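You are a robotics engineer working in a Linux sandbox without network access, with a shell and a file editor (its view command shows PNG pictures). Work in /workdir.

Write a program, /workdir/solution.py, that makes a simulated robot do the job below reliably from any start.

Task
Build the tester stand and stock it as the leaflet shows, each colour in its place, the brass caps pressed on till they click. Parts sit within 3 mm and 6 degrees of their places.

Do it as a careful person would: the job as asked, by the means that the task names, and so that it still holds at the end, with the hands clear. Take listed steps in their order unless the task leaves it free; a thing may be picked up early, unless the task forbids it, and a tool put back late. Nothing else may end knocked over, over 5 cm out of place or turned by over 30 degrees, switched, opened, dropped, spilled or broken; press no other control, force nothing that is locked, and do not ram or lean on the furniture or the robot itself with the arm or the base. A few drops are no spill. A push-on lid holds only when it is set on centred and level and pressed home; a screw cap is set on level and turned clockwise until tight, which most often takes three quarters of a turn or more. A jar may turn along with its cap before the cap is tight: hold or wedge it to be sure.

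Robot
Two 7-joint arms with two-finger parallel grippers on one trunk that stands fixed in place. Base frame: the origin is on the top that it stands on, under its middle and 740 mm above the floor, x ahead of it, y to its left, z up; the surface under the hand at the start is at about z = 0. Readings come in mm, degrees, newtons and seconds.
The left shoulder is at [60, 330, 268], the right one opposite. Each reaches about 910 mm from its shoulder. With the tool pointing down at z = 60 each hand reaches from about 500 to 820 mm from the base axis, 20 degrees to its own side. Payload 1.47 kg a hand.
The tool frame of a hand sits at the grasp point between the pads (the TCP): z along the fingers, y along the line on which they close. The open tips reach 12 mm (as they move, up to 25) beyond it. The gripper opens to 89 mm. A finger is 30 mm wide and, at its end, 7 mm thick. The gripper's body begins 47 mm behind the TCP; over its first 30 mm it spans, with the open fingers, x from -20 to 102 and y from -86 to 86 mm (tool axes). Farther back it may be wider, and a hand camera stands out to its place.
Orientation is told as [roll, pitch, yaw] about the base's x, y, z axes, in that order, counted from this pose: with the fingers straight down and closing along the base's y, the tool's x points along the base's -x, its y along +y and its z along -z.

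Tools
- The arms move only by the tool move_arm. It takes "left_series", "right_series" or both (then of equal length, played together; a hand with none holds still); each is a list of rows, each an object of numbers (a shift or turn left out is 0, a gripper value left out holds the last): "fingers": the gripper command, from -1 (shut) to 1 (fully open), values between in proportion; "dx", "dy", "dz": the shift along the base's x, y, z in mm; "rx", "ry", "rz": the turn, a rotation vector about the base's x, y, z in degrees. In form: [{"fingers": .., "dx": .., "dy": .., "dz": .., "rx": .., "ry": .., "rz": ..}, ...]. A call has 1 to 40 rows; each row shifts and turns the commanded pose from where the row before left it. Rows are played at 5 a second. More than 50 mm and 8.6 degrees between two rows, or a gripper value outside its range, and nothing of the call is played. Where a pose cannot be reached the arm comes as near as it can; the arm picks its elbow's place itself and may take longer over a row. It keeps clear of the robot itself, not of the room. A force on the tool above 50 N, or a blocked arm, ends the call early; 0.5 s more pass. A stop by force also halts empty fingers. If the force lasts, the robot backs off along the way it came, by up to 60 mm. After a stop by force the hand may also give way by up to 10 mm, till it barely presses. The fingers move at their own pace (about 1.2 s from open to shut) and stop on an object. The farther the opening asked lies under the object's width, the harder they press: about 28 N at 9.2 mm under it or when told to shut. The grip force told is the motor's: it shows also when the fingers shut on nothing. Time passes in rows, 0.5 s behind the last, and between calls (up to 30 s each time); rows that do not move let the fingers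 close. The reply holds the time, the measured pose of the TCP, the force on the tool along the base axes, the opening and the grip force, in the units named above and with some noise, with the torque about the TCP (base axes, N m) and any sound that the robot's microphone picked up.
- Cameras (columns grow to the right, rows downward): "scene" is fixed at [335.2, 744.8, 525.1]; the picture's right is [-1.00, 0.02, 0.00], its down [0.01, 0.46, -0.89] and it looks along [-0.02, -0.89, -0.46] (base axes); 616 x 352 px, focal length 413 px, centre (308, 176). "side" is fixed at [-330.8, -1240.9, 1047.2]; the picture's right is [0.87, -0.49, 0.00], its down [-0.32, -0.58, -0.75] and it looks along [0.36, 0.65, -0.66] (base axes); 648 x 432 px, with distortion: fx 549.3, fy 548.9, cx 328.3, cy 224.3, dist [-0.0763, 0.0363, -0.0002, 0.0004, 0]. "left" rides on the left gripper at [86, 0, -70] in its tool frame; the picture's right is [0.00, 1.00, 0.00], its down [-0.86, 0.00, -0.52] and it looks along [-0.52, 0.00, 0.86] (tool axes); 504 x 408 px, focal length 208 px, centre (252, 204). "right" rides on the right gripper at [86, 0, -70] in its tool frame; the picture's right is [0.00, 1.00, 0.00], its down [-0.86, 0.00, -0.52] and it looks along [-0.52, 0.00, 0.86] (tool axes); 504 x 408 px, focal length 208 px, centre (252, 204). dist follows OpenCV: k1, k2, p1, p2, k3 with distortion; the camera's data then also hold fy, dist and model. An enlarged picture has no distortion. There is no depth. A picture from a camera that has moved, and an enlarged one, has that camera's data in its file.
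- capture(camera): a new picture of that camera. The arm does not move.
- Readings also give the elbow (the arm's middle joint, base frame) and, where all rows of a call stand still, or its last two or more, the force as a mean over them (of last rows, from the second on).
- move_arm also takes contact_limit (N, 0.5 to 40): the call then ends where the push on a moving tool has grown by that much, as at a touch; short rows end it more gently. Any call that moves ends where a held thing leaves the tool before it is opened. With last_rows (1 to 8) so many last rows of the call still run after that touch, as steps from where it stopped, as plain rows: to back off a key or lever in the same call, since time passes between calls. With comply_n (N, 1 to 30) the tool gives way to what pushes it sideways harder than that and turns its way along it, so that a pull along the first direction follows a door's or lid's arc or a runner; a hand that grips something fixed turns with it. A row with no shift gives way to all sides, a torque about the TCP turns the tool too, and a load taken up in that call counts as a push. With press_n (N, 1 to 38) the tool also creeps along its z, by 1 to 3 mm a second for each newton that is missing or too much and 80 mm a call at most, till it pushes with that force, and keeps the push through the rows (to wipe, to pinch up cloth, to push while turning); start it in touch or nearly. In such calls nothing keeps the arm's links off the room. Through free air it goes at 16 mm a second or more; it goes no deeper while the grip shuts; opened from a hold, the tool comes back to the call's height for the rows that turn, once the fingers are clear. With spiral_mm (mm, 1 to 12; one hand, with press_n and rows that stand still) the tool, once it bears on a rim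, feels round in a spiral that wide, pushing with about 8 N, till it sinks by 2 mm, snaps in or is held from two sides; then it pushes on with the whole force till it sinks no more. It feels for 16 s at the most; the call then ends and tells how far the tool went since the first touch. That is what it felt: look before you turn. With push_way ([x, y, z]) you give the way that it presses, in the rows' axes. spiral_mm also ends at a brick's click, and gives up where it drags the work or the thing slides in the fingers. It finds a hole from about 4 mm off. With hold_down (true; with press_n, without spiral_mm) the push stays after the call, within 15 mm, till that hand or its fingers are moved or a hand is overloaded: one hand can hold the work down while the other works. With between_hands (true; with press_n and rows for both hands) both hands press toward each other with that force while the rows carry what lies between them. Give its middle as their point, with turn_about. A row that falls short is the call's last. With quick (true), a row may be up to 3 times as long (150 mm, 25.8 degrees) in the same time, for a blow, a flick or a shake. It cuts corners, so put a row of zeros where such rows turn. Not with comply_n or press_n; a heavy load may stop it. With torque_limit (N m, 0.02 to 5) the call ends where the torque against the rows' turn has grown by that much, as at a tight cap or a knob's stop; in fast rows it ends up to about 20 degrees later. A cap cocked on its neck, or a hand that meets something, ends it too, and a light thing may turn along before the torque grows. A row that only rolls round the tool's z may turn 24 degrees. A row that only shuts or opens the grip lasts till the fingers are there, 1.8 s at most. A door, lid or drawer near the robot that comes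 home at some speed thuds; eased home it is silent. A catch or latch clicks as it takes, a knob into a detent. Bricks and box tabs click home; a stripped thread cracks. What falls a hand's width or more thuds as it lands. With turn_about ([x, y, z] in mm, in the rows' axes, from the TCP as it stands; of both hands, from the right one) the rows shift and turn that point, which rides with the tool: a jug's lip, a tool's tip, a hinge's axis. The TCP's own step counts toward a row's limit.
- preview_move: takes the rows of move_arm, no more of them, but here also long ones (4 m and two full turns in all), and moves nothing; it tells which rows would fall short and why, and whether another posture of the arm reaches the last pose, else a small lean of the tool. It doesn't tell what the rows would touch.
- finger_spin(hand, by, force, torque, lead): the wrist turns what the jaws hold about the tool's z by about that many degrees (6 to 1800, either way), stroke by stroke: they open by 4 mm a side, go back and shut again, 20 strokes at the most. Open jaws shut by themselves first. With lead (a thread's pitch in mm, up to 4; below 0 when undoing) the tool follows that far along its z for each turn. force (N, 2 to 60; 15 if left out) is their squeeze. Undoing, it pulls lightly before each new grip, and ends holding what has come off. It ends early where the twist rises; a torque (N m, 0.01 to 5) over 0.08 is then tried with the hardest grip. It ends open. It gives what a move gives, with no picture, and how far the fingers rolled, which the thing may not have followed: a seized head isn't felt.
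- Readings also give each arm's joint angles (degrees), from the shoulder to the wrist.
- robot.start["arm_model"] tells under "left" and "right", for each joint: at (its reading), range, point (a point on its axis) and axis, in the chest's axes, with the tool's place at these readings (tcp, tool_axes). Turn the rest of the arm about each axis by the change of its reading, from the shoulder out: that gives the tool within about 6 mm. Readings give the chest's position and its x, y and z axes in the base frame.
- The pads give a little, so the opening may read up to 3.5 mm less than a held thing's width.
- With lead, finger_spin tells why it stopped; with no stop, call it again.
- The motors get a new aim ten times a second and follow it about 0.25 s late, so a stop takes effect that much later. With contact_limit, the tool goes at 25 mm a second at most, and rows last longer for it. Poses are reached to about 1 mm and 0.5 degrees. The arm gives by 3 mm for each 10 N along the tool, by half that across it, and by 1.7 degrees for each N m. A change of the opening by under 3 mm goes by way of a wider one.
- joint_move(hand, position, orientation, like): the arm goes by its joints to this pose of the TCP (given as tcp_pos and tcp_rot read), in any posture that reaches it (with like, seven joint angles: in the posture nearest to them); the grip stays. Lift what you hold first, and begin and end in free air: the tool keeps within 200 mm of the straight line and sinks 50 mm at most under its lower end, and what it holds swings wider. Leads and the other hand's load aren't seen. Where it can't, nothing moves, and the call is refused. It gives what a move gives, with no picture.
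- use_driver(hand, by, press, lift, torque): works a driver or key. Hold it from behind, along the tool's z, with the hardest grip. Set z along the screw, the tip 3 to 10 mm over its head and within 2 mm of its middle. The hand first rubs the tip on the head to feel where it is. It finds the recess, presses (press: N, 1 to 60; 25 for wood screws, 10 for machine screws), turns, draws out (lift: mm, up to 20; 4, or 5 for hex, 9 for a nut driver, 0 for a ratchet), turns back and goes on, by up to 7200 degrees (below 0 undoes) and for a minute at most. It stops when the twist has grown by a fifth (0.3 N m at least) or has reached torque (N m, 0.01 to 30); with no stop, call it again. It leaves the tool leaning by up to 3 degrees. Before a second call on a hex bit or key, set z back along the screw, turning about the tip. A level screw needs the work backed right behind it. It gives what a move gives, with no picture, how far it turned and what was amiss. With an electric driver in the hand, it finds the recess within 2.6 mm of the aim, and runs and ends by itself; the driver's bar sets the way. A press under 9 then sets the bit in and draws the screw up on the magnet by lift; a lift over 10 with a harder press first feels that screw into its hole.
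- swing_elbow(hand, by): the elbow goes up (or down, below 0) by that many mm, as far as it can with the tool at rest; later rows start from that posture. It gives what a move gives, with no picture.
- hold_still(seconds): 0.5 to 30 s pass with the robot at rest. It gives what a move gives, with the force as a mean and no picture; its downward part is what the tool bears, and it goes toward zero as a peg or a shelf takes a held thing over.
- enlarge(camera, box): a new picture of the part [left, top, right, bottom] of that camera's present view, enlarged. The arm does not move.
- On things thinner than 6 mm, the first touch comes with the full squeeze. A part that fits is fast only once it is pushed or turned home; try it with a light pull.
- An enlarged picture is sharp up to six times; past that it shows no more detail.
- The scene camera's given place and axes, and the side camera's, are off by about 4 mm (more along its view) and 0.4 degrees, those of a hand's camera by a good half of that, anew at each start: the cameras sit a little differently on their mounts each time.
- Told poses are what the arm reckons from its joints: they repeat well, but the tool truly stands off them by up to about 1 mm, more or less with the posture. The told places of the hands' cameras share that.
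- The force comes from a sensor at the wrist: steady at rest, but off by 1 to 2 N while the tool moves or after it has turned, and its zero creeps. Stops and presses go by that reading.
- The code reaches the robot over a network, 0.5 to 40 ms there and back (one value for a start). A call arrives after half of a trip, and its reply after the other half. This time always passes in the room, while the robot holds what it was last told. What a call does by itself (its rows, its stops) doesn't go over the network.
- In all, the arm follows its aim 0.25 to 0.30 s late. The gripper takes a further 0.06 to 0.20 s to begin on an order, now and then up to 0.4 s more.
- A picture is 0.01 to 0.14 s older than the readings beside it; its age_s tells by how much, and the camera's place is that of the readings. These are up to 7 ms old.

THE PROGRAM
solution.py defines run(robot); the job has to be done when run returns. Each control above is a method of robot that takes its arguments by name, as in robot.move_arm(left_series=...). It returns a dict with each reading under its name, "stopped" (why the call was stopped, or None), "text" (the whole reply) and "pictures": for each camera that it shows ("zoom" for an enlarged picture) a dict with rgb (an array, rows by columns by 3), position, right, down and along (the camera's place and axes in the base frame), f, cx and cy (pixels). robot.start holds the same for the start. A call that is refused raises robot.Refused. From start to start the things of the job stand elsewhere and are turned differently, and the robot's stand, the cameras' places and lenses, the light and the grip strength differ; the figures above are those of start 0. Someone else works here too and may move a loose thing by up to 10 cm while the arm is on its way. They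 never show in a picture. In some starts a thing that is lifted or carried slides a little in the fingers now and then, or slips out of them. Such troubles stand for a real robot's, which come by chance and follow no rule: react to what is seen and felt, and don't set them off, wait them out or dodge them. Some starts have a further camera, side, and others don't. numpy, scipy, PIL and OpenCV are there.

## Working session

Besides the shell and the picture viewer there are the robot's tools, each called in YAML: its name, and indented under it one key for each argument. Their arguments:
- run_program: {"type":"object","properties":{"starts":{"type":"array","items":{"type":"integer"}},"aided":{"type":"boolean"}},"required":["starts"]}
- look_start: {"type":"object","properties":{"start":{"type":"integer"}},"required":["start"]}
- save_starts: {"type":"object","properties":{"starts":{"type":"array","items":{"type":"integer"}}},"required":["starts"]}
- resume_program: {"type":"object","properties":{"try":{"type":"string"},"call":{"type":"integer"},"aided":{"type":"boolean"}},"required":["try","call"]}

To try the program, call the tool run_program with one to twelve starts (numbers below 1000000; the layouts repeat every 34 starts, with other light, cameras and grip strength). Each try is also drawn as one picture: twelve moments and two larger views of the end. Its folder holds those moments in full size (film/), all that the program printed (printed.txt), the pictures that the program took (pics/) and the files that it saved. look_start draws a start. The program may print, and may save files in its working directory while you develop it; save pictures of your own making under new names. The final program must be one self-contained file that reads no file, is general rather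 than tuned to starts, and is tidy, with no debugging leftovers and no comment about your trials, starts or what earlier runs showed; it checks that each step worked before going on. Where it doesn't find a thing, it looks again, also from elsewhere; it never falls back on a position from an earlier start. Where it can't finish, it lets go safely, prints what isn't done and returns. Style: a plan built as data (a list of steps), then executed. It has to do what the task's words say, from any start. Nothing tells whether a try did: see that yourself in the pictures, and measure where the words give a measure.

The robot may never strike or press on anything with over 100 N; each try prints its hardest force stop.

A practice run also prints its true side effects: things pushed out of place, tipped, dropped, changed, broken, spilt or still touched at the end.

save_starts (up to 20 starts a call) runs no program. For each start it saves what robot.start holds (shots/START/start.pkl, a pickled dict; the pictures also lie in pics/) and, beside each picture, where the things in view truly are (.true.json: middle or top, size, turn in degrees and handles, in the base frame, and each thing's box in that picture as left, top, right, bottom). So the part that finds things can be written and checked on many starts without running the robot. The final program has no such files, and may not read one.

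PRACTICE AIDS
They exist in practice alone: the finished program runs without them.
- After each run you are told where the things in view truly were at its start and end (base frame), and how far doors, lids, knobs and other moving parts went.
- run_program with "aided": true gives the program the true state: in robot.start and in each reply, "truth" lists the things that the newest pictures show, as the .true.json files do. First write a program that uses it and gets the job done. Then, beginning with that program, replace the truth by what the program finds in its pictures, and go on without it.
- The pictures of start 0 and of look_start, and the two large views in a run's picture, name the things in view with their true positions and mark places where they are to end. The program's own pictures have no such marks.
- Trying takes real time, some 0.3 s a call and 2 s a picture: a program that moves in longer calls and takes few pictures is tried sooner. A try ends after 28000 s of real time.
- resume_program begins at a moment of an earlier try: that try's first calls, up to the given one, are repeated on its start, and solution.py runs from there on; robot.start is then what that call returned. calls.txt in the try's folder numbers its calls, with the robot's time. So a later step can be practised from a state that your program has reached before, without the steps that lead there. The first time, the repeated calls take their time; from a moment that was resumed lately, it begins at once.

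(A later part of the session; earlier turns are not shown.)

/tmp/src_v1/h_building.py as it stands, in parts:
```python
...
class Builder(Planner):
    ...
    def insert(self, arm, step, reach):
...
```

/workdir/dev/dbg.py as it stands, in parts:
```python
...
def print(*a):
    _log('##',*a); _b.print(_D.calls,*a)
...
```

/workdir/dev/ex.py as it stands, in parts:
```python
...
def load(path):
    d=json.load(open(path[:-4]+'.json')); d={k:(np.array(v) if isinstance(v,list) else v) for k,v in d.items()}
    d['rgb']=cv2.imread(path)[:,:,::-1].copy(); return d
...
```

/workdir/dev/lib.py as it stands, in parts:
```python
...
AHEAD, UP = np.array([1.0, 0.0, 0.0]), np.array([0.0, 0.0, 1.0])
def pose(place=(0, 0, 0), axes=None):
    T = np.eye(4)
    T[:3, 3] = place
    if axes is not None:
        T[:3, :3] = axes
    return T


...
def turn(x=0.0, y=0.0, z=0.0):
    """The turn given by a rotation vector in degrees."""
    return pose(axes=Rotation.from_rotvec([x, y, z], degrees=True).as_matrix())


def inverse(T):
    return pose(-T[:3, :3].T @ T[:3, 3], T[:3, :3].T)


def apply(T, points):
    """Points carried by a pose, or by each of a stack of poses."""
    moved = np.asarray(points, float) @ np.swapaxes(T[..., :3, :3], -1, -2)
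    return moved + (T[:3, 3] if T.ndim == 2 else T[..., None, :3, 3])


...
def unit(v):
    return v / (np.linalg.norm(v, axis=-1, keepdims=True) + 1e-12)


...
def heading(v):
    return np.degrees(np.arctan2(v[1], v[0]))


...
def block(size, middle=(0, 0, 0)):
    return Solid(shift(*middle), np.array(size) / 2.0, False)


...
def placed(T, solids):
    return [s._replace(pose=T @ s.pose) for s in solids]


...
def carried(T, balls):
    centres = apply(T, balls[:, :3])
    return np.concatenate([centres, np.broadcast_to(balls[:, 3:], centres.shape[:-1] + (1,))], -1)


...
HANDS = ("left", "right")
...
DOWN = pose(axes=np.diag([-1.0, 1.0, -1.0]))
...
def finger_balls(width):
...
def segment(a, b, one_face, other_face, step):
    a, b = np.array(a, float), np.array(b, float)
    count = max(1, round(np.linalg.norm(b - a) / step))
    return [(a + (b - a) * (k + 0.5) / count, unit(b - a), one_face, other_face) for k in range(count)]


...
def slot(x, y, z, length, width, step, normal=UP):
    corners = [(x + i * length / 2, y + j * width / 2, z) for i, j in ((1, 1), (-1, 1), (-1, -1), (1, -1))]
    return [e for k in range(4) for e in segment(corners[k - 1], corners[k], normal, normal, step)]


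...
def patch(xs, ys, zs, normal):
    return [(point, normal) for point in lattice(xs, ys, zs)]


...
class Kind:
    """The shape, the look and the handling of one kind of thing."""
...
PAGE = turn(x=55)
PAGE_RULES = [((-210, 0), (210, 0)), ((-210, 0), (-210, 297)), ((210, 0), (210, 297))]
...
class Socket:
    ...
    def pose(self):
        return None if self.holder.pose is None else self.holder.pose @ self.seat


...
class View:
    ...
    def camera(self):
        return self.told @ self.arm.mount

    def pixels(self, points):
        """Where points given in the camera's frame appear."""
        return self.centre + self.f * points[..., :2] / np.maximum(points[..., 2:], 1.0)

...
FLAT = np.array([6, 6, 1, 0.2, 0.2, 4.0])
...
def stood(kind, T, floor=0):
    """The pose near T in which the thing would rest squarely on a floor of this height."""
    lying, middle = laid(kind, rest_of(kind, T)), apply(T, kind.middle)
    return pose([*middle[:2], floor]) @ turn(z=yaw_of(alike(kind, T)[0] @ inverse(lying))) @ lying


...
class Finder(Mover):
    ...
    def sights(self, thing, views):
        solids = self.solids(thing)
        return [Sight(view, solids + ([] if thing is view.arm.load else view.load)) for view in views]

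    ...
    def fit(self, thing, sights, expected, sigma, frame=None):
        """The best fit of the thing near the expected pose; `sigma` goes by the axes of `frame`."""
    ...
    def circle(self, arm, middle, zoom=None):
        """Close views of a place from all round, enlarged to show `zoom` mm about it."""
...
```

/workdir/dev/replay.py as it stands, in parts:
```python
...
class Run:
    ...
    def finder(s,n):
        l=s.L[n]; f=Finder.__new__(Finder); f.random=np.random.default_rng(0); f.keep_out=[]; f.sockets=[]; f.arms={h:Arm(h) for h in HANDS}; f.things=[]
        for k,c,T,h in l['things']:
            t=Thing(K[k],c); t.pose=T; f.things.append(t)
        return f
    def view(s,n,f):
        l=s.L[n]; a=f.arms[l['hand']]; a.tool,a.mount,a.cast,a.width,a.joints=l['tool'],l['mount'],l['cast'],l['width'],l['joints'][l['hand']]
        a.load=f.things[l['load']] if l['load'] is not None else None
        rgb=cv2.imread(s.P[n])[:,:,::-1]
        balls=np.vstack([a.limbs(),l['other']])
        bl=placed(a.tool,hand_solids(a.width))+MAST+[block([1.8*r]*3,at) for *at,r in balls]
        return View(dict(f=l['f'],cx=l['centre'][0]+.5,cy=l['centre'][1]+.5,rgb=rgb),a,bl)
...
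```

```bash
cd /workdir; sed -n 1,75p src/b_arm.py; sed -n 1,70p src/d_vision.py; cat runs/035_start28/pics/506_right.json; python3 -c "
from PIL import Image
out=Image.new('RGB',(1900,770))
for i,n in enumerate(('503_right','506_right')):
    out.paste(Image.open(f'runs/035_start28/pics/{n}.png').convert('RGB').resize((950,769),Image.LANCZOS).point(lambda v:int(255*(v/255)**0.7)),(950*i,0))
out.save('m.png')"
```

```text
# ---------------------------------------------------------------- the robot's body

HANDS = ("left", "right")
SIDE = {"left": 1.0, "right": -1.0}
SHOULDER = {hand: np.array([60.0, 330.0 * SIDE[hand], 267.9]) for hand in HANDS}
SENSE = {"left": np.array([-1.0, 1, -1, 1, -1, 1, -1]), "right": np.ones(7)}
LIMITS = np.array([[-175, 175], [-116, 118], [-175, 175], [-3, 181],
                   [-175, 175], [8, 178], [-175, 175]], float)
UPPER_ARM, FOREARM, WRIST = np.array([[52.5, 0, 293], [-77.5, 0, 342.5], [-76, 0, 246.8]])
FLANGE = np.diag([-1.0, -1.0, 1.0])
DOWN = pose(axes=np.diag([-1.0, 1.0, -1.0]))
CAMERA_TILT = 31.1
MOUNT = shift(85.6, 0, -70.4) @ turn(y=-CAMERA_TILT) @ turn(z=90)
OPEN = 88.8
PARKED = np.array([-30.0, -10, 0, 65, 0, 80, 0])

# The camera mast, the feet of the arms and the table top.
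MAST = [rod(92, 0, 88), block((180, 52, 16), (-17, 0, 92)), block((130, 100, 150), (-135, 0, 780)),
        *placed(shift(-3, 0, 95) @ turn(y=-15), [rod(38, 0, 640)])]
FEET = [solid for hand in HANDS for solid in placed(
    shift(*SHOULDER[hand][:2]), [rod(130, 0, 12), block((50, 60, 50), (-65, 0, 35))])]
TABLE = block((4000, 4000, 200), (0, 0, -100))

# Balls (x, y, z, radius) that fill the links of the right arm; the left is its mirror image.
LINK_BALLS = [np.array(link, float) for link in (
    [(0, 0, -235, 52), (0, 0, -175, 48), (0, 0, -115, 48), (0, 0, -55, 48), (0, 0, 0, 48)],
    [(0, 65, 0, 48), (0, 68, 55, 48), (0, 65, 110, 50), (0, 0, 110, 50), (0, 0, 175, 48)],
    [(-40, 0, -70, 46), (0, 10, 0, 46)],
    [(0, -50, 0, 46), (-40, -55, 45, 44), (-77, -30, 80, 46), (-77, 0, 110, 44), (-77, 0, 170, 44)],
    [(0, 0, -130, 42), (0, -30, -80, 38), (0, -60, -35, 35), (0, -55, 0, 40)],
    [(0, 0, 0, 44), (-40, 0, 0, 44), (-76, 0, -15, 42), (-76, 0, 45, 40), (-76, 0, 85, 38)])]
PALM_BALLS = np.array(
    [(x, y, -57, 11) for x in (-11, 5, 21) for y in (-40, -20, 0, 20, 40)]
    + [(x, y, z, r) for x, z, r in ((5, -78, 28), (3, -104, 32), (0, -132, 36)) for y in (-25, 0, 25)]
    + [(-44, 0, -96, 18)] + [(-57, y, z, 8) for y in (-15, 0, 15) for z in (-84, -99, -114)]
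    + [(50, 0, -113, 8), (68, 0, -102, 8), (92, -8, -83, 20), (92, 8, -83, 20)], float)


def tip_reach(width):
    """How far the finger tips reach beyond the TCP at this opening."""
    return np.sqrt(54.73 ** 2 - (width / 2 - 9.4) ** 2) - 30.04


def knuckle(width):
    """y and z of the outermost point of a finger's linkage."""
    return 46 + 0.37 * width, -41 - 0.3 * width


def finger_balls(width):
    tip, (y, z) = tip_reach(width), knuckle(width)
    inner = width / 2
    one = [(x, inner + 3, tip - back, 3) for x in (-12.5, -4, 4, 12.5) for back in (3, 12, 24, 37)]
    one += [(x, inner + 8, tip - back, 5) for x in (-4, 4) for back in (15, 25, 35)]
    one += [(x, inner + 10, tip - 46, 8) for x in (-7, 7)]
    one += [(0, (inner + 14 + y) / 2, (tip - 46 + z) / 2, 9), (0, y, z, 9)]
    one = np.array(one, float)
    return np.vstack([one, one * [1, -1, 1, 1]])


def hand_balls(width):
    return np.vstack([finger_balls(width), PALM_BALLS])


def hand_solids(width):
    """The parts of a hand that hide things from its own camera, with a little to spare."""
    tip, (y, z) = tip_reach(width), knuckle(width)
    out = [block((64, 104, 105), (1, 0, -98))]
    for s in (-1, 1):
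        start, end = np.array([0, s * (width / 2 + 11), tip - 46]), np.array([0, s * y, z])
        slope = np.degrees(np.arctan2(end[2] - start[2], end[1] - start[1]))
        link = block((18, np.linalg.norm(end - start) + 18, 24))
        out += [block((33.5, 8, 44), (0, s * (width / 2 + 3), tip - 20.6)),
                block((19, 9, 36), (0, s * (width / 2 + 10), tip - 26)),
                block((31, 20, 36), (0, s * (width / 2 + 10), tip - 55)),
                link._replace(pose=pose((start + end) / 2) @ turn(x=slope))]
# ---------------------------------------------------------------- seeing

# For each tint: its hue, how far that may be off, and the saturation from which it counts.
TINTS = {"purple": (269, 27, 0.2), "pink": (344, 17, 0.22), "green": (124, 42, 0.18),
         "yellow": (44, 10, 0.55), "brass": (43, 10, 0.62), "wood": (33, 13, 0.3), "brown": (22, 16, 0.3)}
OPPONENT = np.array([[0.33, 0.34, 0.33], [0.8, -0.8, 0], [0.35, 0.35, -0.7]], np.float32)
DEPTH_CELL, FAR = 3, 1e4


def colour_cast(pictures):
    """The colour that grey things have in these pictures."""
    pixels = np.vstack([p[::4, ::4].reshape(-1, 3) for p in pictures]).astype(np.float32) + 1
    pixels = pixels[(pixels.min(1) > 0.72 * pixels.max(1)) & (pixels.min(1) > 45) & (pixels.max(1) < 245)]
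    return np.median(pixels / pixels.mean(1, keepdims=True), 0) if len(pixels) > 100 else np.ones(3, np.float32)


class View:
    """A picture from an arm's camera, with the parts of the robot that are in its way."""

    def __init__(self, picture, arm, blinds):
        self.arm, self.told, self.blinds = arm, arm.tool @ MOUNT, blinds
        self.load = arm.load.solids() if arm.load else []
        self.f, self.centre = picture["f"], np.array([picture["cx"], picture["cy"]]) - 0.5
        self.rgb = np.asarray(picture["rgb"])
        self.size = np.array(self.rgb.shape[1::-1])
        self.maps = {}

    def camera(self):
        return self.told @ self.arm.mount

    def pixels(self, points):
        """Where points given in the camera's frame appear."""
        return self.centre + self.f * points[..., :2] / np.maximum(points[..., 2:], 1.0)

    def rays(self, pixels):
        return np.concatenate([(pixels - self.centre) / self.f, np.ones(pixels.shape[:-1] + (1,))], -1)

    def smooth(self):
        if "smooth" not in self.maps:
            self.maps["smooth"] = cv2.GaussianBlur(self.rgb.astype(np.float32), (0, 0), 0.7) @ OPPONENT.T
        return self.maps["smooth"]

    def grain(self, blur):
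        """For each pixel, the doubled direction of the edges near it; near 1 long on a clear edge."""
        if blur not in self.maps:
            image = cv2.GaussianBlur(self.smooth(), (0, 0), 0.45 * blur)
            dx, dy = (cv2.Sobel(image, -1, *order) * (np.hypot(0.9, 0.45 * blur) / 3.2)
                      for order in ((1, 0), (0, 1)))
            xx, yy, xy = ((a * b).sum(-1) for a, b in ((dx, dx), (dy, dy), (dx, dy)))
            power = xx + yy + (0.16 * image[..., 0] + 4) ** 2
            doubled = np.dstack([(xx - yy) / power, 2 * xy / power])
            self.maps[blur] = np.float16(cv2.GaussianBlur(doubled, (0, 0), 0.5 * blur))
        return self.maps[blur]

    def tint(self, name):
        """How well each pixel matches a tint, from 0 to 1."""
        if name not in self.maps:
            balanced = cv2.GaussianBlur(np.float32(self.rgb), (0, 0), 0.8) / np.float32(self.arm.cast)
            hue, saturation, value = cv2.split(cv2.cvtColor(balanced, cv2.COLOR_RGB2HSV))
            light = value / np.percentile(value[::8, ::8], 70)
            if name == "dark":
                match = ramp(light, 0.6, 0.35)
            else:
                middle, width, least = TINTS[name]
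                off = np.abs((hue - middle + 180) % 360 - 180)
                match = (ramp(off, 1.4 * width, 0.7 * width) * ramp(saturation, least - 0.1, least + 0.08)
                         * ramp(value, 14, 28) * (ramp(light, 0.9, 0.7) if name == "brown" else 1))
            self.maps[name] = np.float16(match)
        return self.maps[name]

{"position": [558.0, -88.8, 302.0], "right": [0.0147, 0.9999, 0.0032], "down": [0.8529, -0.0143, 0.5219], "along": [0.5218, -0.0049, -0.853], "f": 208.2, "cx": 252.0, "cy": 204.0, "age_s": 0.049}
```

View /workdir/m.png

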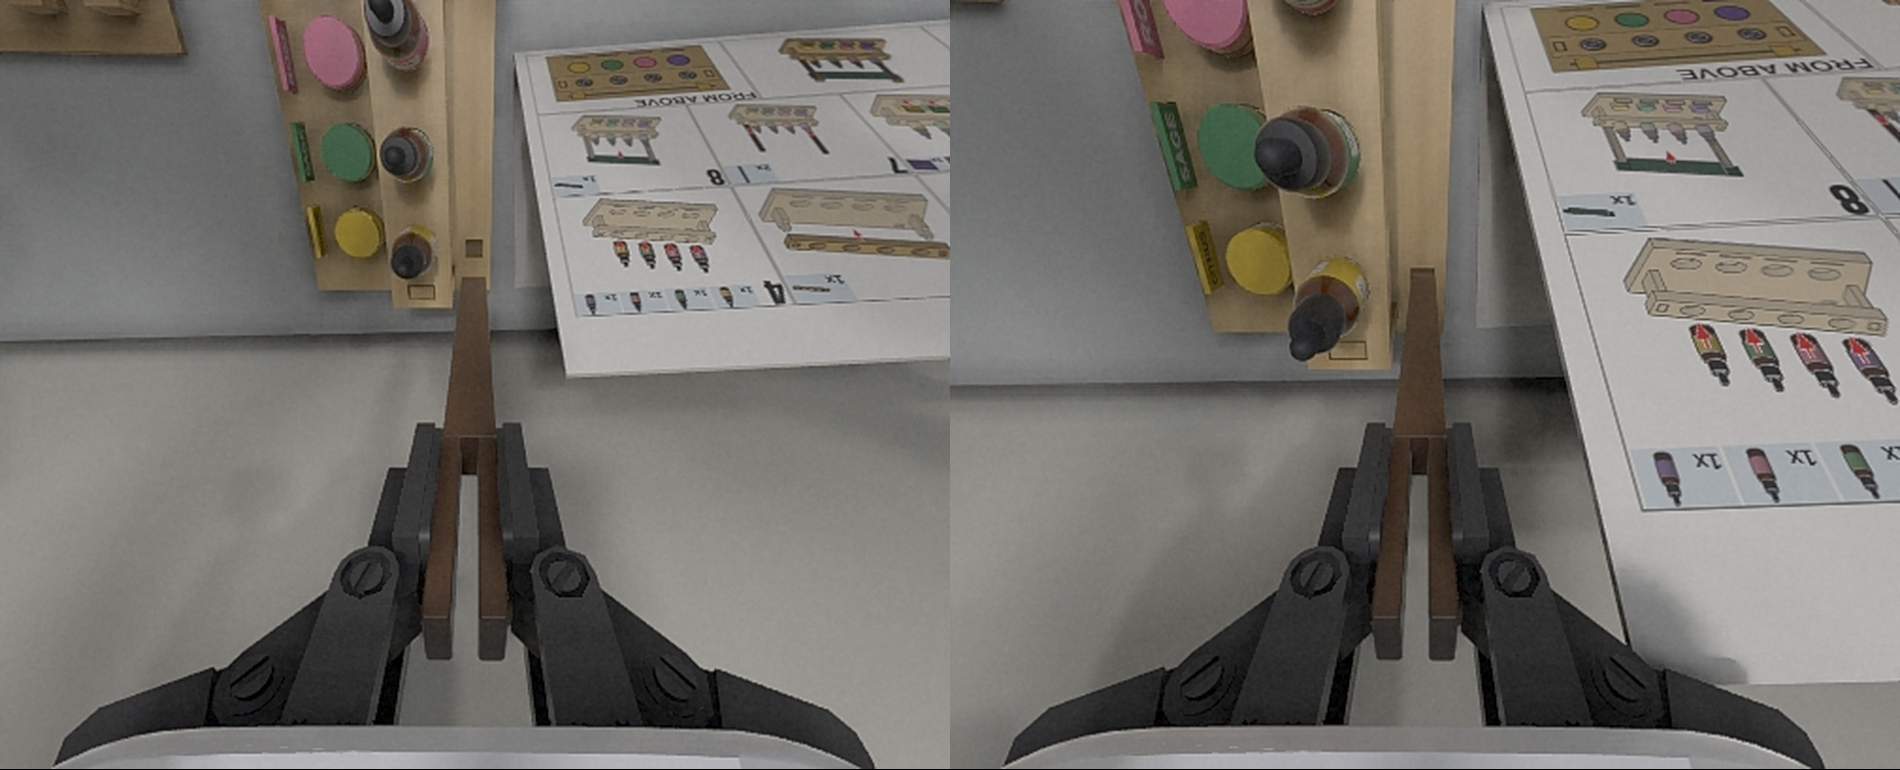

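```bash
cd /workdir; python3 - <<'E'
import json,glob,sys
sys.path.insert(0,'dev')
from lib import *
np.set_printoptions(suppress=True,precision=1,linewidth=200)
def ray(n,px):
    d=json.load(open(f'runs/035_start28/pics/{n}.json')); R=np.c_[d['right'],d['down'],d['along']]
    p=np.array(px)/1.885
    return np.array(d['position']),unit(R@np.r_[(p-[d['cx'],d['cy']])/d['f'],1])
def tri(*rs):
    A=sum(np.eye(3)-np.outer(w,w) for o,w in rs); b=sum((np.eye(3)-np.outer(w,w))@o for o,w in rs)
    p=np.linalg.solve(A,b); return p,[np.linalg.norm(np.cross(p-o,w)).round(1) for o,w in rs]
top=tri(ray('503_right',(567,377)),ray('506_right',(685,688))); print('top',top)
bot=tri(ray('503_right',(515,53)),ray('506_right',(530,3))); print('bot',bot)
o,w=ray('503_right',(515,53)); print(o-w*(o[2]-5)/w[2])
print(np.linalg.norm(top[0]-bot[0]), np.degrees(np.arctan2(top[0][2]-bot[0][2],np.linalg.norm((top[0]-bot[0])[:2]))))
print('rule corner',tri(ray('503_right',(577,316)),ray('506_right',(1641-950,511))))
print(apply(PAGE,np.array([[212,297.8,4],[212,2.8,4]])))
T=pose([644,-89.8,232.1])@DOWN
print(carried(T,finger_balls(15))[-25:])
E
grep -n "LEAFLET" src/*.py
```

```text
top (array([643.2, -50.9, 269.8]), [np.float64(0.7), np.float64(0.7)])
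bot (array([486.6, -52.9, -17.6]), [np.float64(1.0), np.float64(1.0)])
[490.8 -53.8   5. ]
327.31984322119644 61.430073137313954
rule corner (array([625.4, -42.8, 244.6]), [np.float64(0.6), np.float64(0.6)])
[[212.  167.5 246.2]
 [212.   -1.7   4.6]]
[[ 656.5 -100.3  219.4    3. ]
 [ 656.5 -100.3  231.4    3. ]
 [ 656.5 -100.3  244.4    3. ]
 [ 648.  -100.3  210.4    3. ]
 [ 648.  -100.3  219.4    3. ]
 [ 648.  -100.3  231.4    3. ]
 [ 648.  -100.3  244.4    3. ]
 [ 640.  -100.3  210.4    3. ]
 [ 640.  -100.3  219.4    3. ]
 [ 640.  -100.3  231.4    3. ]
 [ 640.  -100.3  244.4    3. ]
 [ 631.5 -100.3  210.4    3. ]
 [ 631.5 -100.3  219.4    3. ]
 [ 631.5 -100.3  231.4    3. ]
 [ 631.5 -100.3  244.4    3. ]
 [ 648.  -105.3  222.4    5. ]
 [ 648.  -105.3  232.4    5. ]
 [ 648.  -105.3  242.4    5. ]
 [ 640.  -105.3  222.4    5. ]
 [ 640.  -105.3  232.4    5. ]
 [ 640.  -105.3  242.4    5. ]
 [ 651.  -107.3  253.4    8. ]
 [ 637.  -107.3  253.4    8. ]
 [ 644.  -126.3  265.5    9. ]
 [ 644.  -141.3  277.6    9. ]]
src/c_parts.py:224:LEAFLET = Kind(
src/f_finding.py:115:            depth[near] = np.maximum(depth[near], other.kind.depth(points[near]) - 3 * (other.kind is LEAFLET))
src/h_building.py:49:        self.base, self.leaflet, self.rack, self.board = (Thing(kind) for kind in (BASE, LEAFLET, RACK, BOARD))
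```

```bash
cd /workdir; cat dev/replay.py | head -60; ls runs | grep -v 035 | tail -40 | tr '\n' ' '; ls runs/034_start116
```

```text
from vis import *
import lib
np.set_printoptions(suppress=True,precision=1,linewidth=200)
K={k.name:k for k in (LEAFLET,BASE,RACK,BOARD,CHEEK,POST,SIGN,PLATE,SHELF,BOTTLE,JAR,CAP)}
class Run:
    def __init__(s,d):
        s.d=glob.glob(f'/workdir/runs/{d}*')[0] if not d.startswith('/') else d
        s.L={l['n']:l for l in pickle.load(open(s.d+'/looks.pkl','rb'))}
        P=sorted((p for p in glob.glob(s.d+'/pics/*.png') if '/000_' not in p),key=lambda p:int(p.split('/')[-1].split('_')[0])); s.P=dict(zip(sorted(s.L),P[max(len(P)-len(s.L),0):]))
    def finder(s,n):
        l=s.L[n]; f=Finder.__new__(Finder); f.random=np.random.default_rng(0); f.keep_out=[]; f.sockets=[]; f.arms={h:Arm(h) for h in HANDS}; f.things=[]
        for k,c,T,h in l['things']:
            t=Thing(K[k],c); t.pose=T; f.things.append(t)
        return f
    def view(s,n,f):
        l=s.L[n]; a=f.arms[l['hand']]; a.tool,a.mount,a.cast,a.width,a.joints=l['tool'],l['mount'],l['cast'],l['width'],l['joints'][l['hand']]
        a.load=f.things[l['load']] if l['load'] is not None else None
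        rgb=cv2.imread(s.P[n])[:,:,::-1]
        balls=np.vstack([a.limbs(),l['other']])
        bl=placed(a.tool,hand_solids(a.width))+MAST+[block([1.8*r]*3,at) for *at,r in balls]
        return View(dict(f=l['f'],cx=l['centre'][0]+.5,cy=l['centre'][1]+.5,rgb=rgb),a,bl)
    def after(s,n):
        ks=sorted(s.L); i=ks.index(n)
        while i+1<len(ks) and ks[i+1]==ks[i]+1: i+=1
        return ks[min(i+1,len(ks)-1)]
def paint(f,v,scale=1,gain=1.4,only=None):
    im=cv2.resize(np.clip(v.rgb[:,:,::-1]*gain,0,255).astype(np.uint8),None,fx=scale,fy=scale,interpolation=cv2.INTER_CUBIC)
    for th in only or f.things:
        if th.pose is None: continue
        m=f.sights(th,[v])[0].matches(th.kind,th.pose,2)
        if m is None: continue
        for u,w in ((v.pixels(apply(inverse(v.camera()),m.points))+0.5)*scale-0.5).round().astype(int):
            if u>=0 and w>=0: im[w:w+2,u:u+2]=(0,255,0) if th is v.arm.load else (0,0,255)
    return im
if __name__=='__main__':
    ims=[]
    for a in sys.argv[1:]:
        if '_' in a: R=Run(a); continue
        n=min(k for k in R.L if k>=int(a)); f=R.finder(R.after(n)); l=R.L[n]; l2=R.L[R.after(n)]
        if l['load'] is not None:
            f.things[l['load']].pose=l['tool']@inverse(l2['tool'])@f.things[l['load']].pose if l2['load']==l['load'] else l['things'][l['load']][2]
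        im=paint(f,R.view(n,f)); cv2.putText(im,str(n),(3,13),0,.45,(0,255,255),1); ims.append(im)
    mont(ims,min(len(ims),3 if len(ims) in(3,5,6,9) else 4))
031_start46 031_start47 031_start48 031_start49 031_start50 031_start51 032_start68 032_start69 032_start70 032_start71 032_start72 032_start73 032_start75 032_start77 032_start79 032_start80 032_start86 032_start87 033_start102 033_start103 033_start104 033_start105 033_start106 033_start107 033_start109 033_start110 033_start112 033_start114 034_start108 034_start111 034_start113 034_start115 034_start116 034_start117 034_start118 034_start119 034_start120 034_start121 034_start136 034_start137 calls.txt
film
film.png
log.txt
looks.pkl
pics
printed.txt
solution.py
```

```bash
cd /workdir; cat > dev/t33.py <<'E'
from replay import *
ims=[]
for run in ('034_start116','034_start117','034_start118','034_start119','034_start120','034_start121'):
    R=Run(run); ks=sorted(R.L); last=R.finder(ks[30]); T=last.things[1].pose
    best=[]
    for n in ks[:20]:
        v=R.view(n,last); v.arm.mount=[R.L[k] for k in ks[25:] if R.L[k]['hand']==R.L[n]['hand']][0]['mount'] if any(R.L[k]['hand']==R.L[n]['hand'] for k in ks[25:]) else v.arm.mount
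        P=apply(T@PAGE,np.array([(-216,327,4),(216,327,4),(216,-3,4),(-216,-3,4)],float))
        px=v.pixels(apply(inverse(v.camera()),P))
        ins=((px>8)&(px<v.size-8)).all(1)
        best.append((ins[:2].sum()*2+ins.sum(),n,v,px))
    _,n,v,px=max(best,key=lambda b:b[0])
    im=cv2.resize(np.ascontiguousarray(v.rgb[:,:,::-1]),None,fx=1.25,fy=1.25,interpolation=cv2.INTER_CUBIC)
    cv2.polylines(im,[((px+.5)*1.25*16).astype(np.int32)],True,(0,0,255),1,cv2.LINE_AA,4)
    P=apply(T@PAGE,np.array([(-212,297.8,4),(212,297.8,4)],float)); px=v.pixels(apply(inverse(v.camera()),P))
    cv2.polylines(im,[((px+.5)*1.25*16).astype(np.int32)],False,(255,0,0),1,cv2.LINE_AA,4)
    ims.append(im)
cv2.imwrite('/workdir/m.png',np.vstack([np.hstack(ims[:3]),np.hstack(ims[3:])]))
E
cd dev && python3 t33.py
```

```text
(no output)
```

View /workdir/m.png

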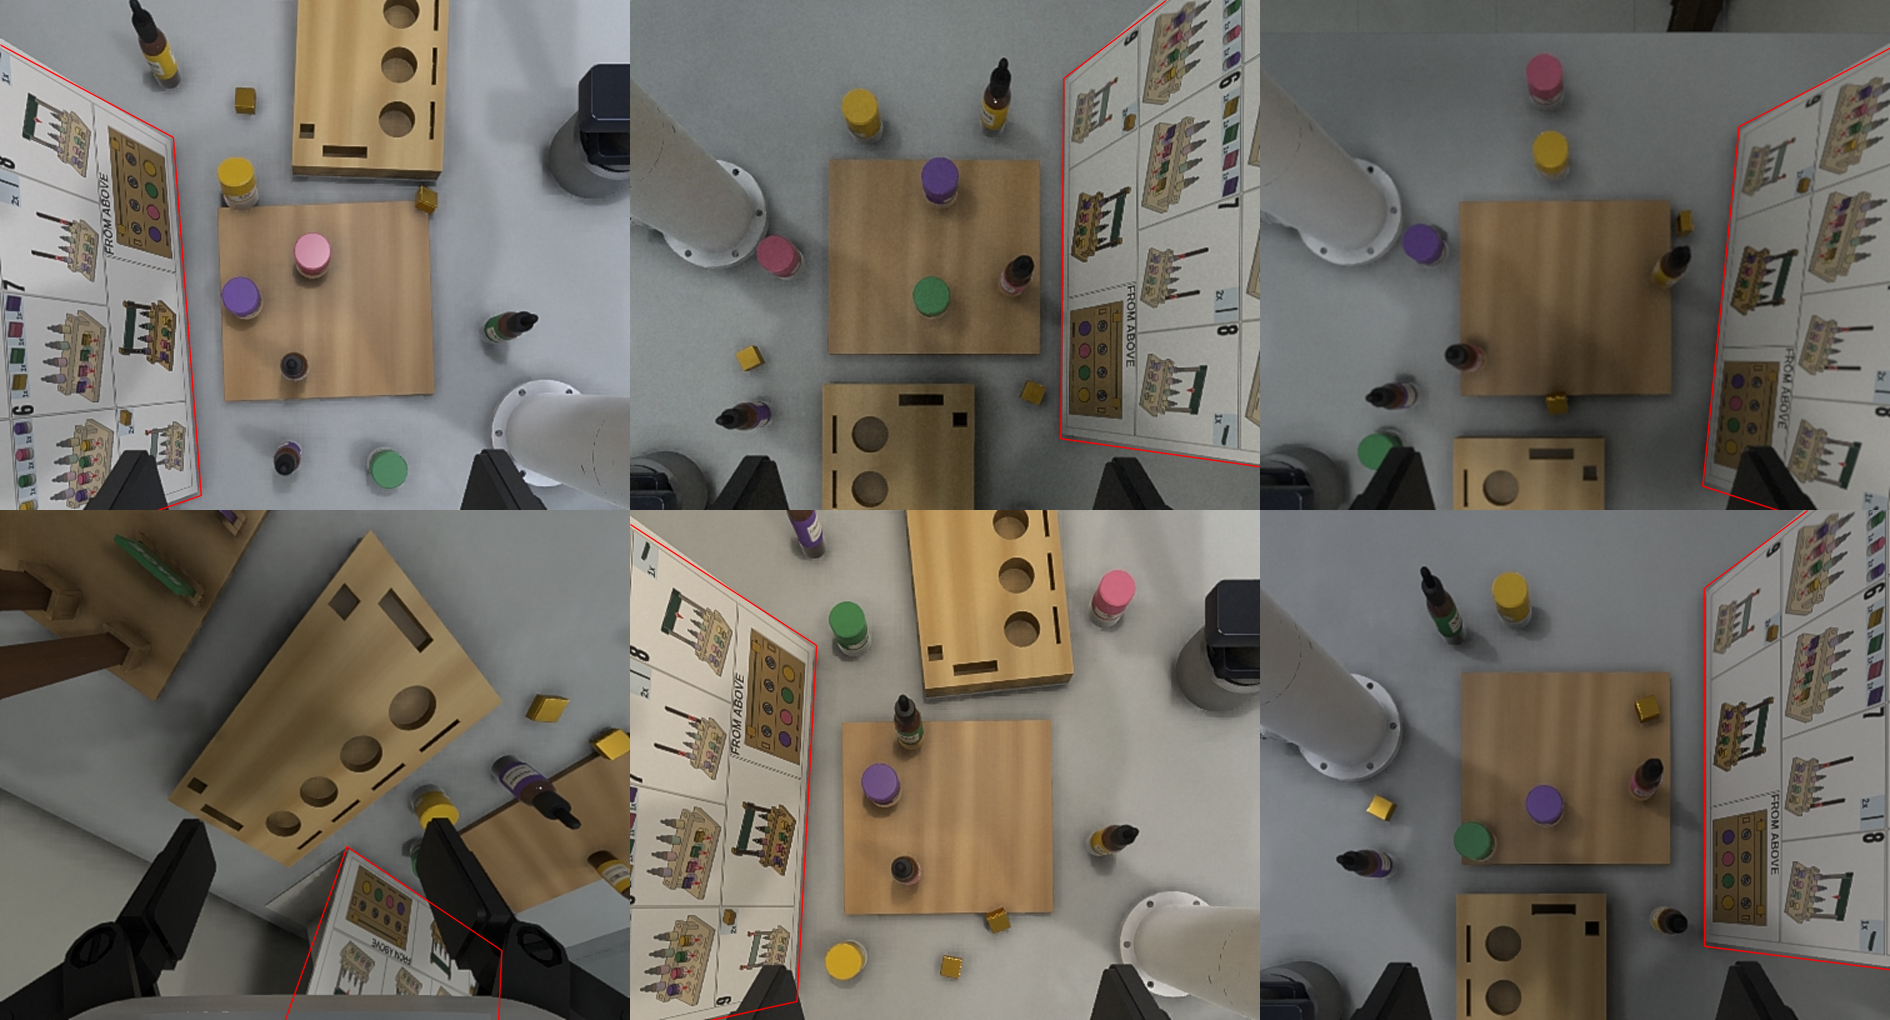

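```bash
cd /workdir; cat > dev/t33.py <<'E'
from replay import *
import json
ims=[]
for run in ('034_start116','034_start117','034_start118','034_start119','034_start120','034_start121'):
    R=Run(run); ks=sorted(R.L); last=R.finder(ks[30]); T=last.things[1].pose
    d=json.load(open(R.d+'/pics/000_scene.json')); C=pose(d['position'],np.c_[d['right'],d['down'],d['along']])
    im=cv2.resize(cv2.imread(R.d+'/pics/000_scene.png'),None,fx=2,fy=2,interpolation=cv2.INTER_CUBIC)
    def pr(P):
        q=apply(inverse(C),P); return (q[:,:2]/q[:,2:]*d['f']+[d['cx'],d['cy']])*2
    for top,col in ((327,(0,0,255)),(297.8,(255,0,0))):
        P=apply(T@PAGE,np.array([(-216,top,4),(216,top,4),(216,-3,4),(-216,-3,4)],float))
        cv2.polylines(im,[(pr(P)*16).astype(np.int32)],True,col,1,cv2.LINE_AA,4)
    ims.append(im[100:700,:620]); print(run,T[:3,3],heading(T[:3,0]))
cv2.imwrite('/workdir/m.png',np.vstack([np.hstack(ims[:3]),np.hstack(ims[3:])]))
E
cd dev && python3 t33.py
```

```text
034_start116 [489.8 190.4   1.4] -85.68956076587554
034_start117 [477.8 280.8   2.7] -90.5985405331584
034_start118 [506.5 218.2   4.5] -95.91095197490579
034_start119 [506.3 195.2   4.1] -87.6215590021393
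034_start120 [503.3 182.2   1.8] -93.38154477854435
034_start121 [491.8 282.7   4.9] -90.29054047573203
```

View /workdir/m.png

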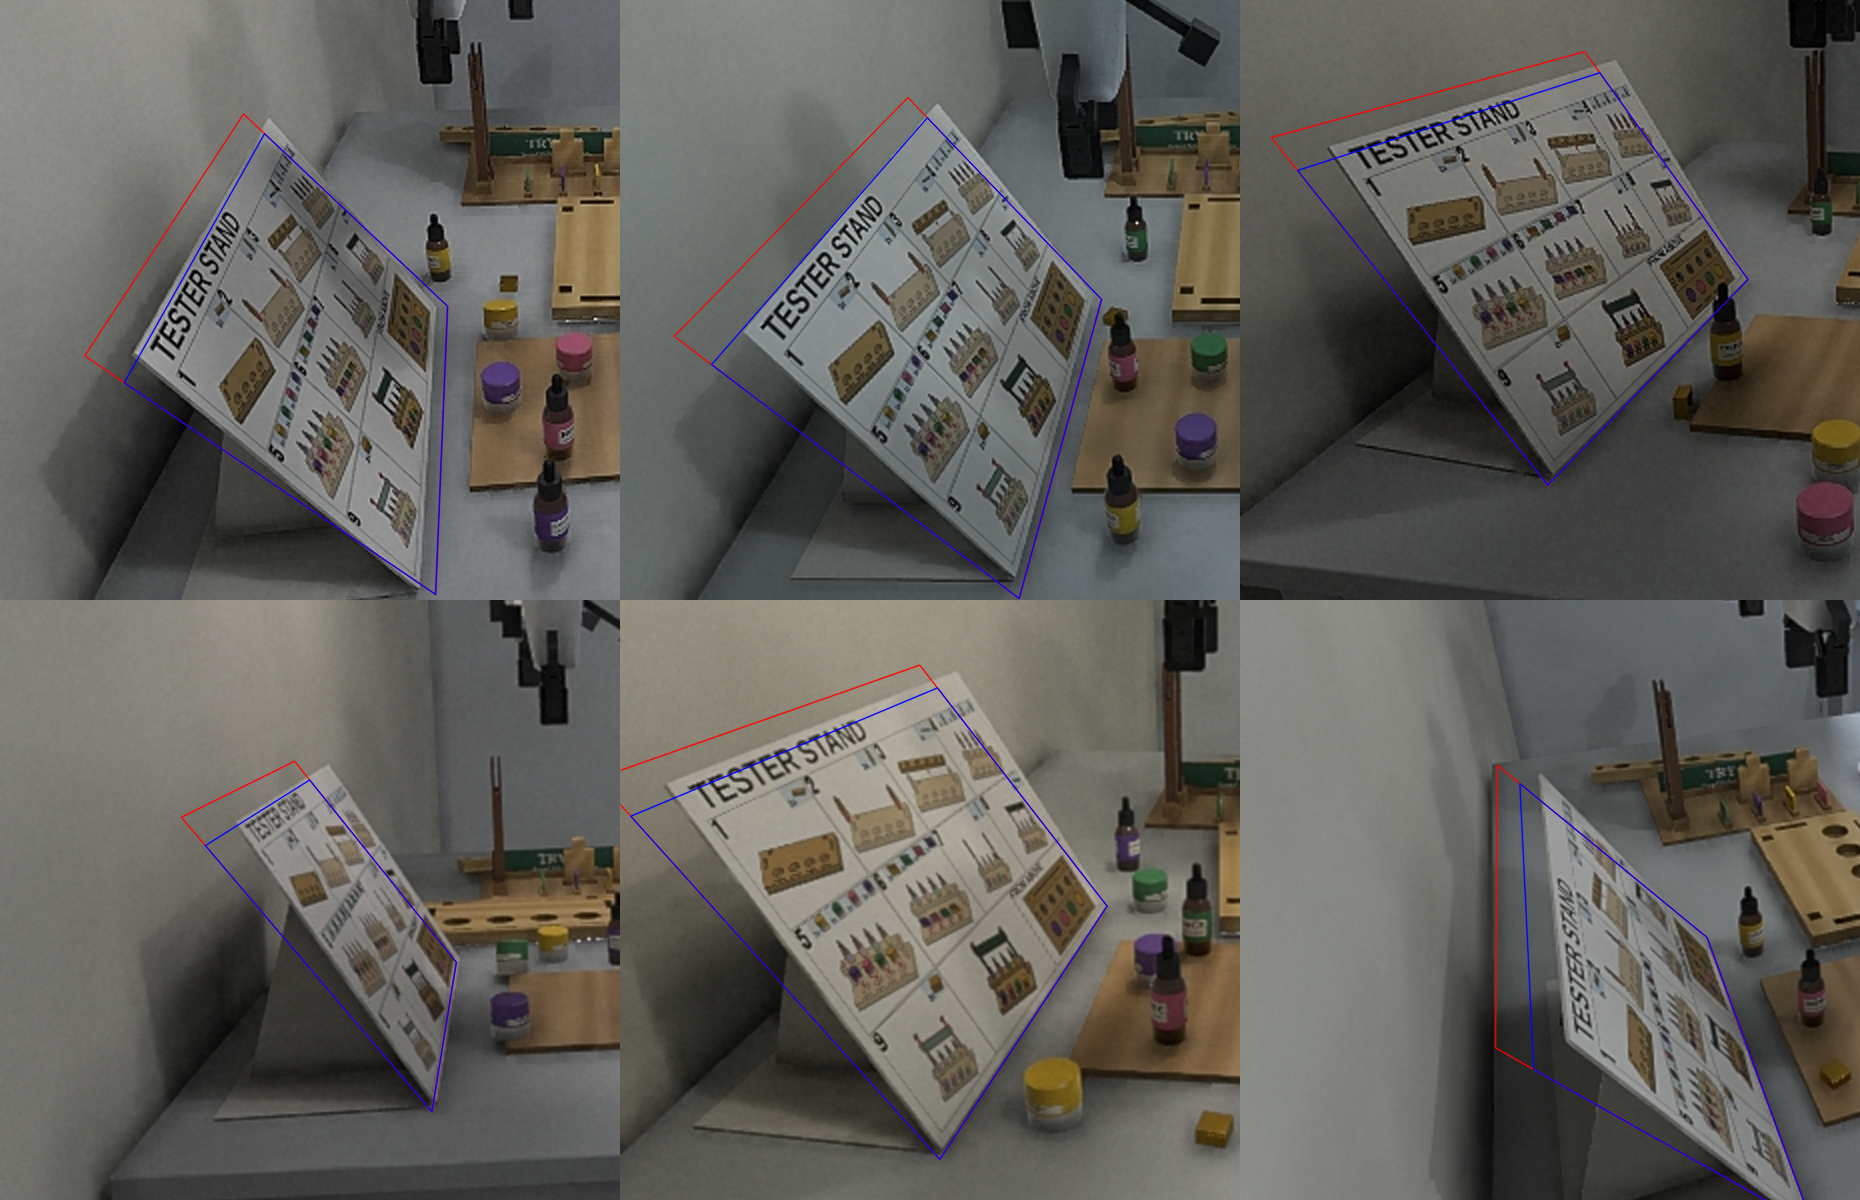

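```bash
cd /workdir; cat > dev/t34.py <<'E'
from replay import *
import json
def leaflet(tilt):
    PAGE=turn(x=tilt)
    return Kind("leaflet", placed(PAGE, [block((424, 295, 8), (0, 150.3, 0))]) + [block((424, 110, 130), (0, 150, 65))],
    [np.array(e) @ PAGE[:3, :3].T for e in slot(127, 41, 4, 121, 64, 5) + [
        e for a, b in PAGE_RULES for e in segment((*a, 4), (*b, 4), UP, UP, 10)]],
    {"wood": np.array(patch((73, 100, 125, 150, 178), (18, 41, 60), [4], UP)) @ PAGE[:3, :3].T}, turns=(0,))
ims=[]
for run in ('034_start116','034_start117','034_start119','034_start120'):
    R=Run(run); ks=sorted(R.L); f=R.finder(ks[30]); th=f.things[1]; T=th.pose
    vs=[R.view(n,f) for n in ks[:16]]
    for h in HANDS: f.arms[h].mount=[R.L[k] for k in ks[25:] if R.L[k]['hand']==h][0]['mount']
    out=[]
    for tilt in (55,58,60,62,64):
        th.kind=leaflet(tilt); fit=f.fit(th,f.sights(th,vs),stood(th.kind,T),FLAT*[1,1,4,1,1,1])
        out.append('%d: %.2f n%d %s %.1f'%(tilt,fit.edges,fit.count,fit.pose[:3,3],heading(fit.pose[:3,0])))
        if tilt==60: T60=fit.pose
    print(run,' | '.join(out))
    xs,ys=np.meshgrid(np.arange(-230,230,.5),np.arange(320,-15,-.5)); P=apply(T60@turn(x=60),np.stack([xs,ys,4+0*xs],-1).reshape(-1,3))
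    cands=[]
    for v in vs:
        q=apply(inverse(v.camera()),P); px=v.pixels(q).reshape(*xs.shape,2).astype(np.float32)
        cands.append((((px>0)&(px<v.size)).all(-1).mean(),cv2.remap(np.ascontiguousarray(v.rgb[:,:,::-1]),px[...,0],px[...,1],cv2.INTER_CUBIC)))
    im=max(cands,key=lambda c:c[0])[1]
    def to(x,y): return (int((x+230)*2),int((320-y)*2))
    cv2.rectangle(im,to(-210,0),to(210,297),(0,0,255)); cv2.rectangle(im,to(127-60.5,9),to(127+60.5,73),(0,0,255))
    for x in (88,113,138,163): cv2.circle(im,to(x,29),3,(255,255,255))
    ims.append(im)
cv2.imwrite('/workdir/m.png',np.vstack([np.hstack(ims[:2]),np.hstack(ims[2:])]))
E
cd dev && python3 t34.py
```

```text
034_start116 55: 0.58 n727 [489.4 191.4   6.3] -85.5 | 58: 0.61 n723 [489.5 191.6   6.2] -85.5 | 60: 0.63 n725 [490.2 191.5   5.1] -85.6 | 62: 0.60 n728 [490.6 191.9   4.5] -85.4 | 64: 0.56 n723 [491.  191.9   4.1] -85.4
034_start117 55: 0.64 n857 [476.3 281.5   6.4] -90.5 | 58: 0.67 n855 [476.8 281.3   5.6] -90.5 | 60: 0.68 n853 [477.3 281.1   4.9] -90.5 | 62: 0.62 n852 [477.9 281.3   3.6] -90.5 | 64: 0.60 n850 [478.3 281.4   3.1] -90.3
034_start119 55: 0.62 n900 [505.5 195.4   6. ] -87.7 | 58: 0.70 n895 [505.7 195.7   5.8] -87.6 | 60: 0.72 n895 [506.4 195.6   5.1] -87.6 | 62: 0.65 n891 [507.  195.7   4.4] -87.6 | 64: 0.60 n891 [507.6 195.9   3.2] -87.6
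034_start120 55: 0.64 n729 [502.5 183.7   5.7] -93.5 | 58: 0.69 n722 [502.9 183.9   5.2] -93.5 | 60: 0.69 n722 [503.5 183.5   4.5] -93.5 | 62: 0.62 n725 [503.9 184.1   3.9] -93.4 | 64: 0.60 n720 [504.1 183.9   4.1] -93.3
```

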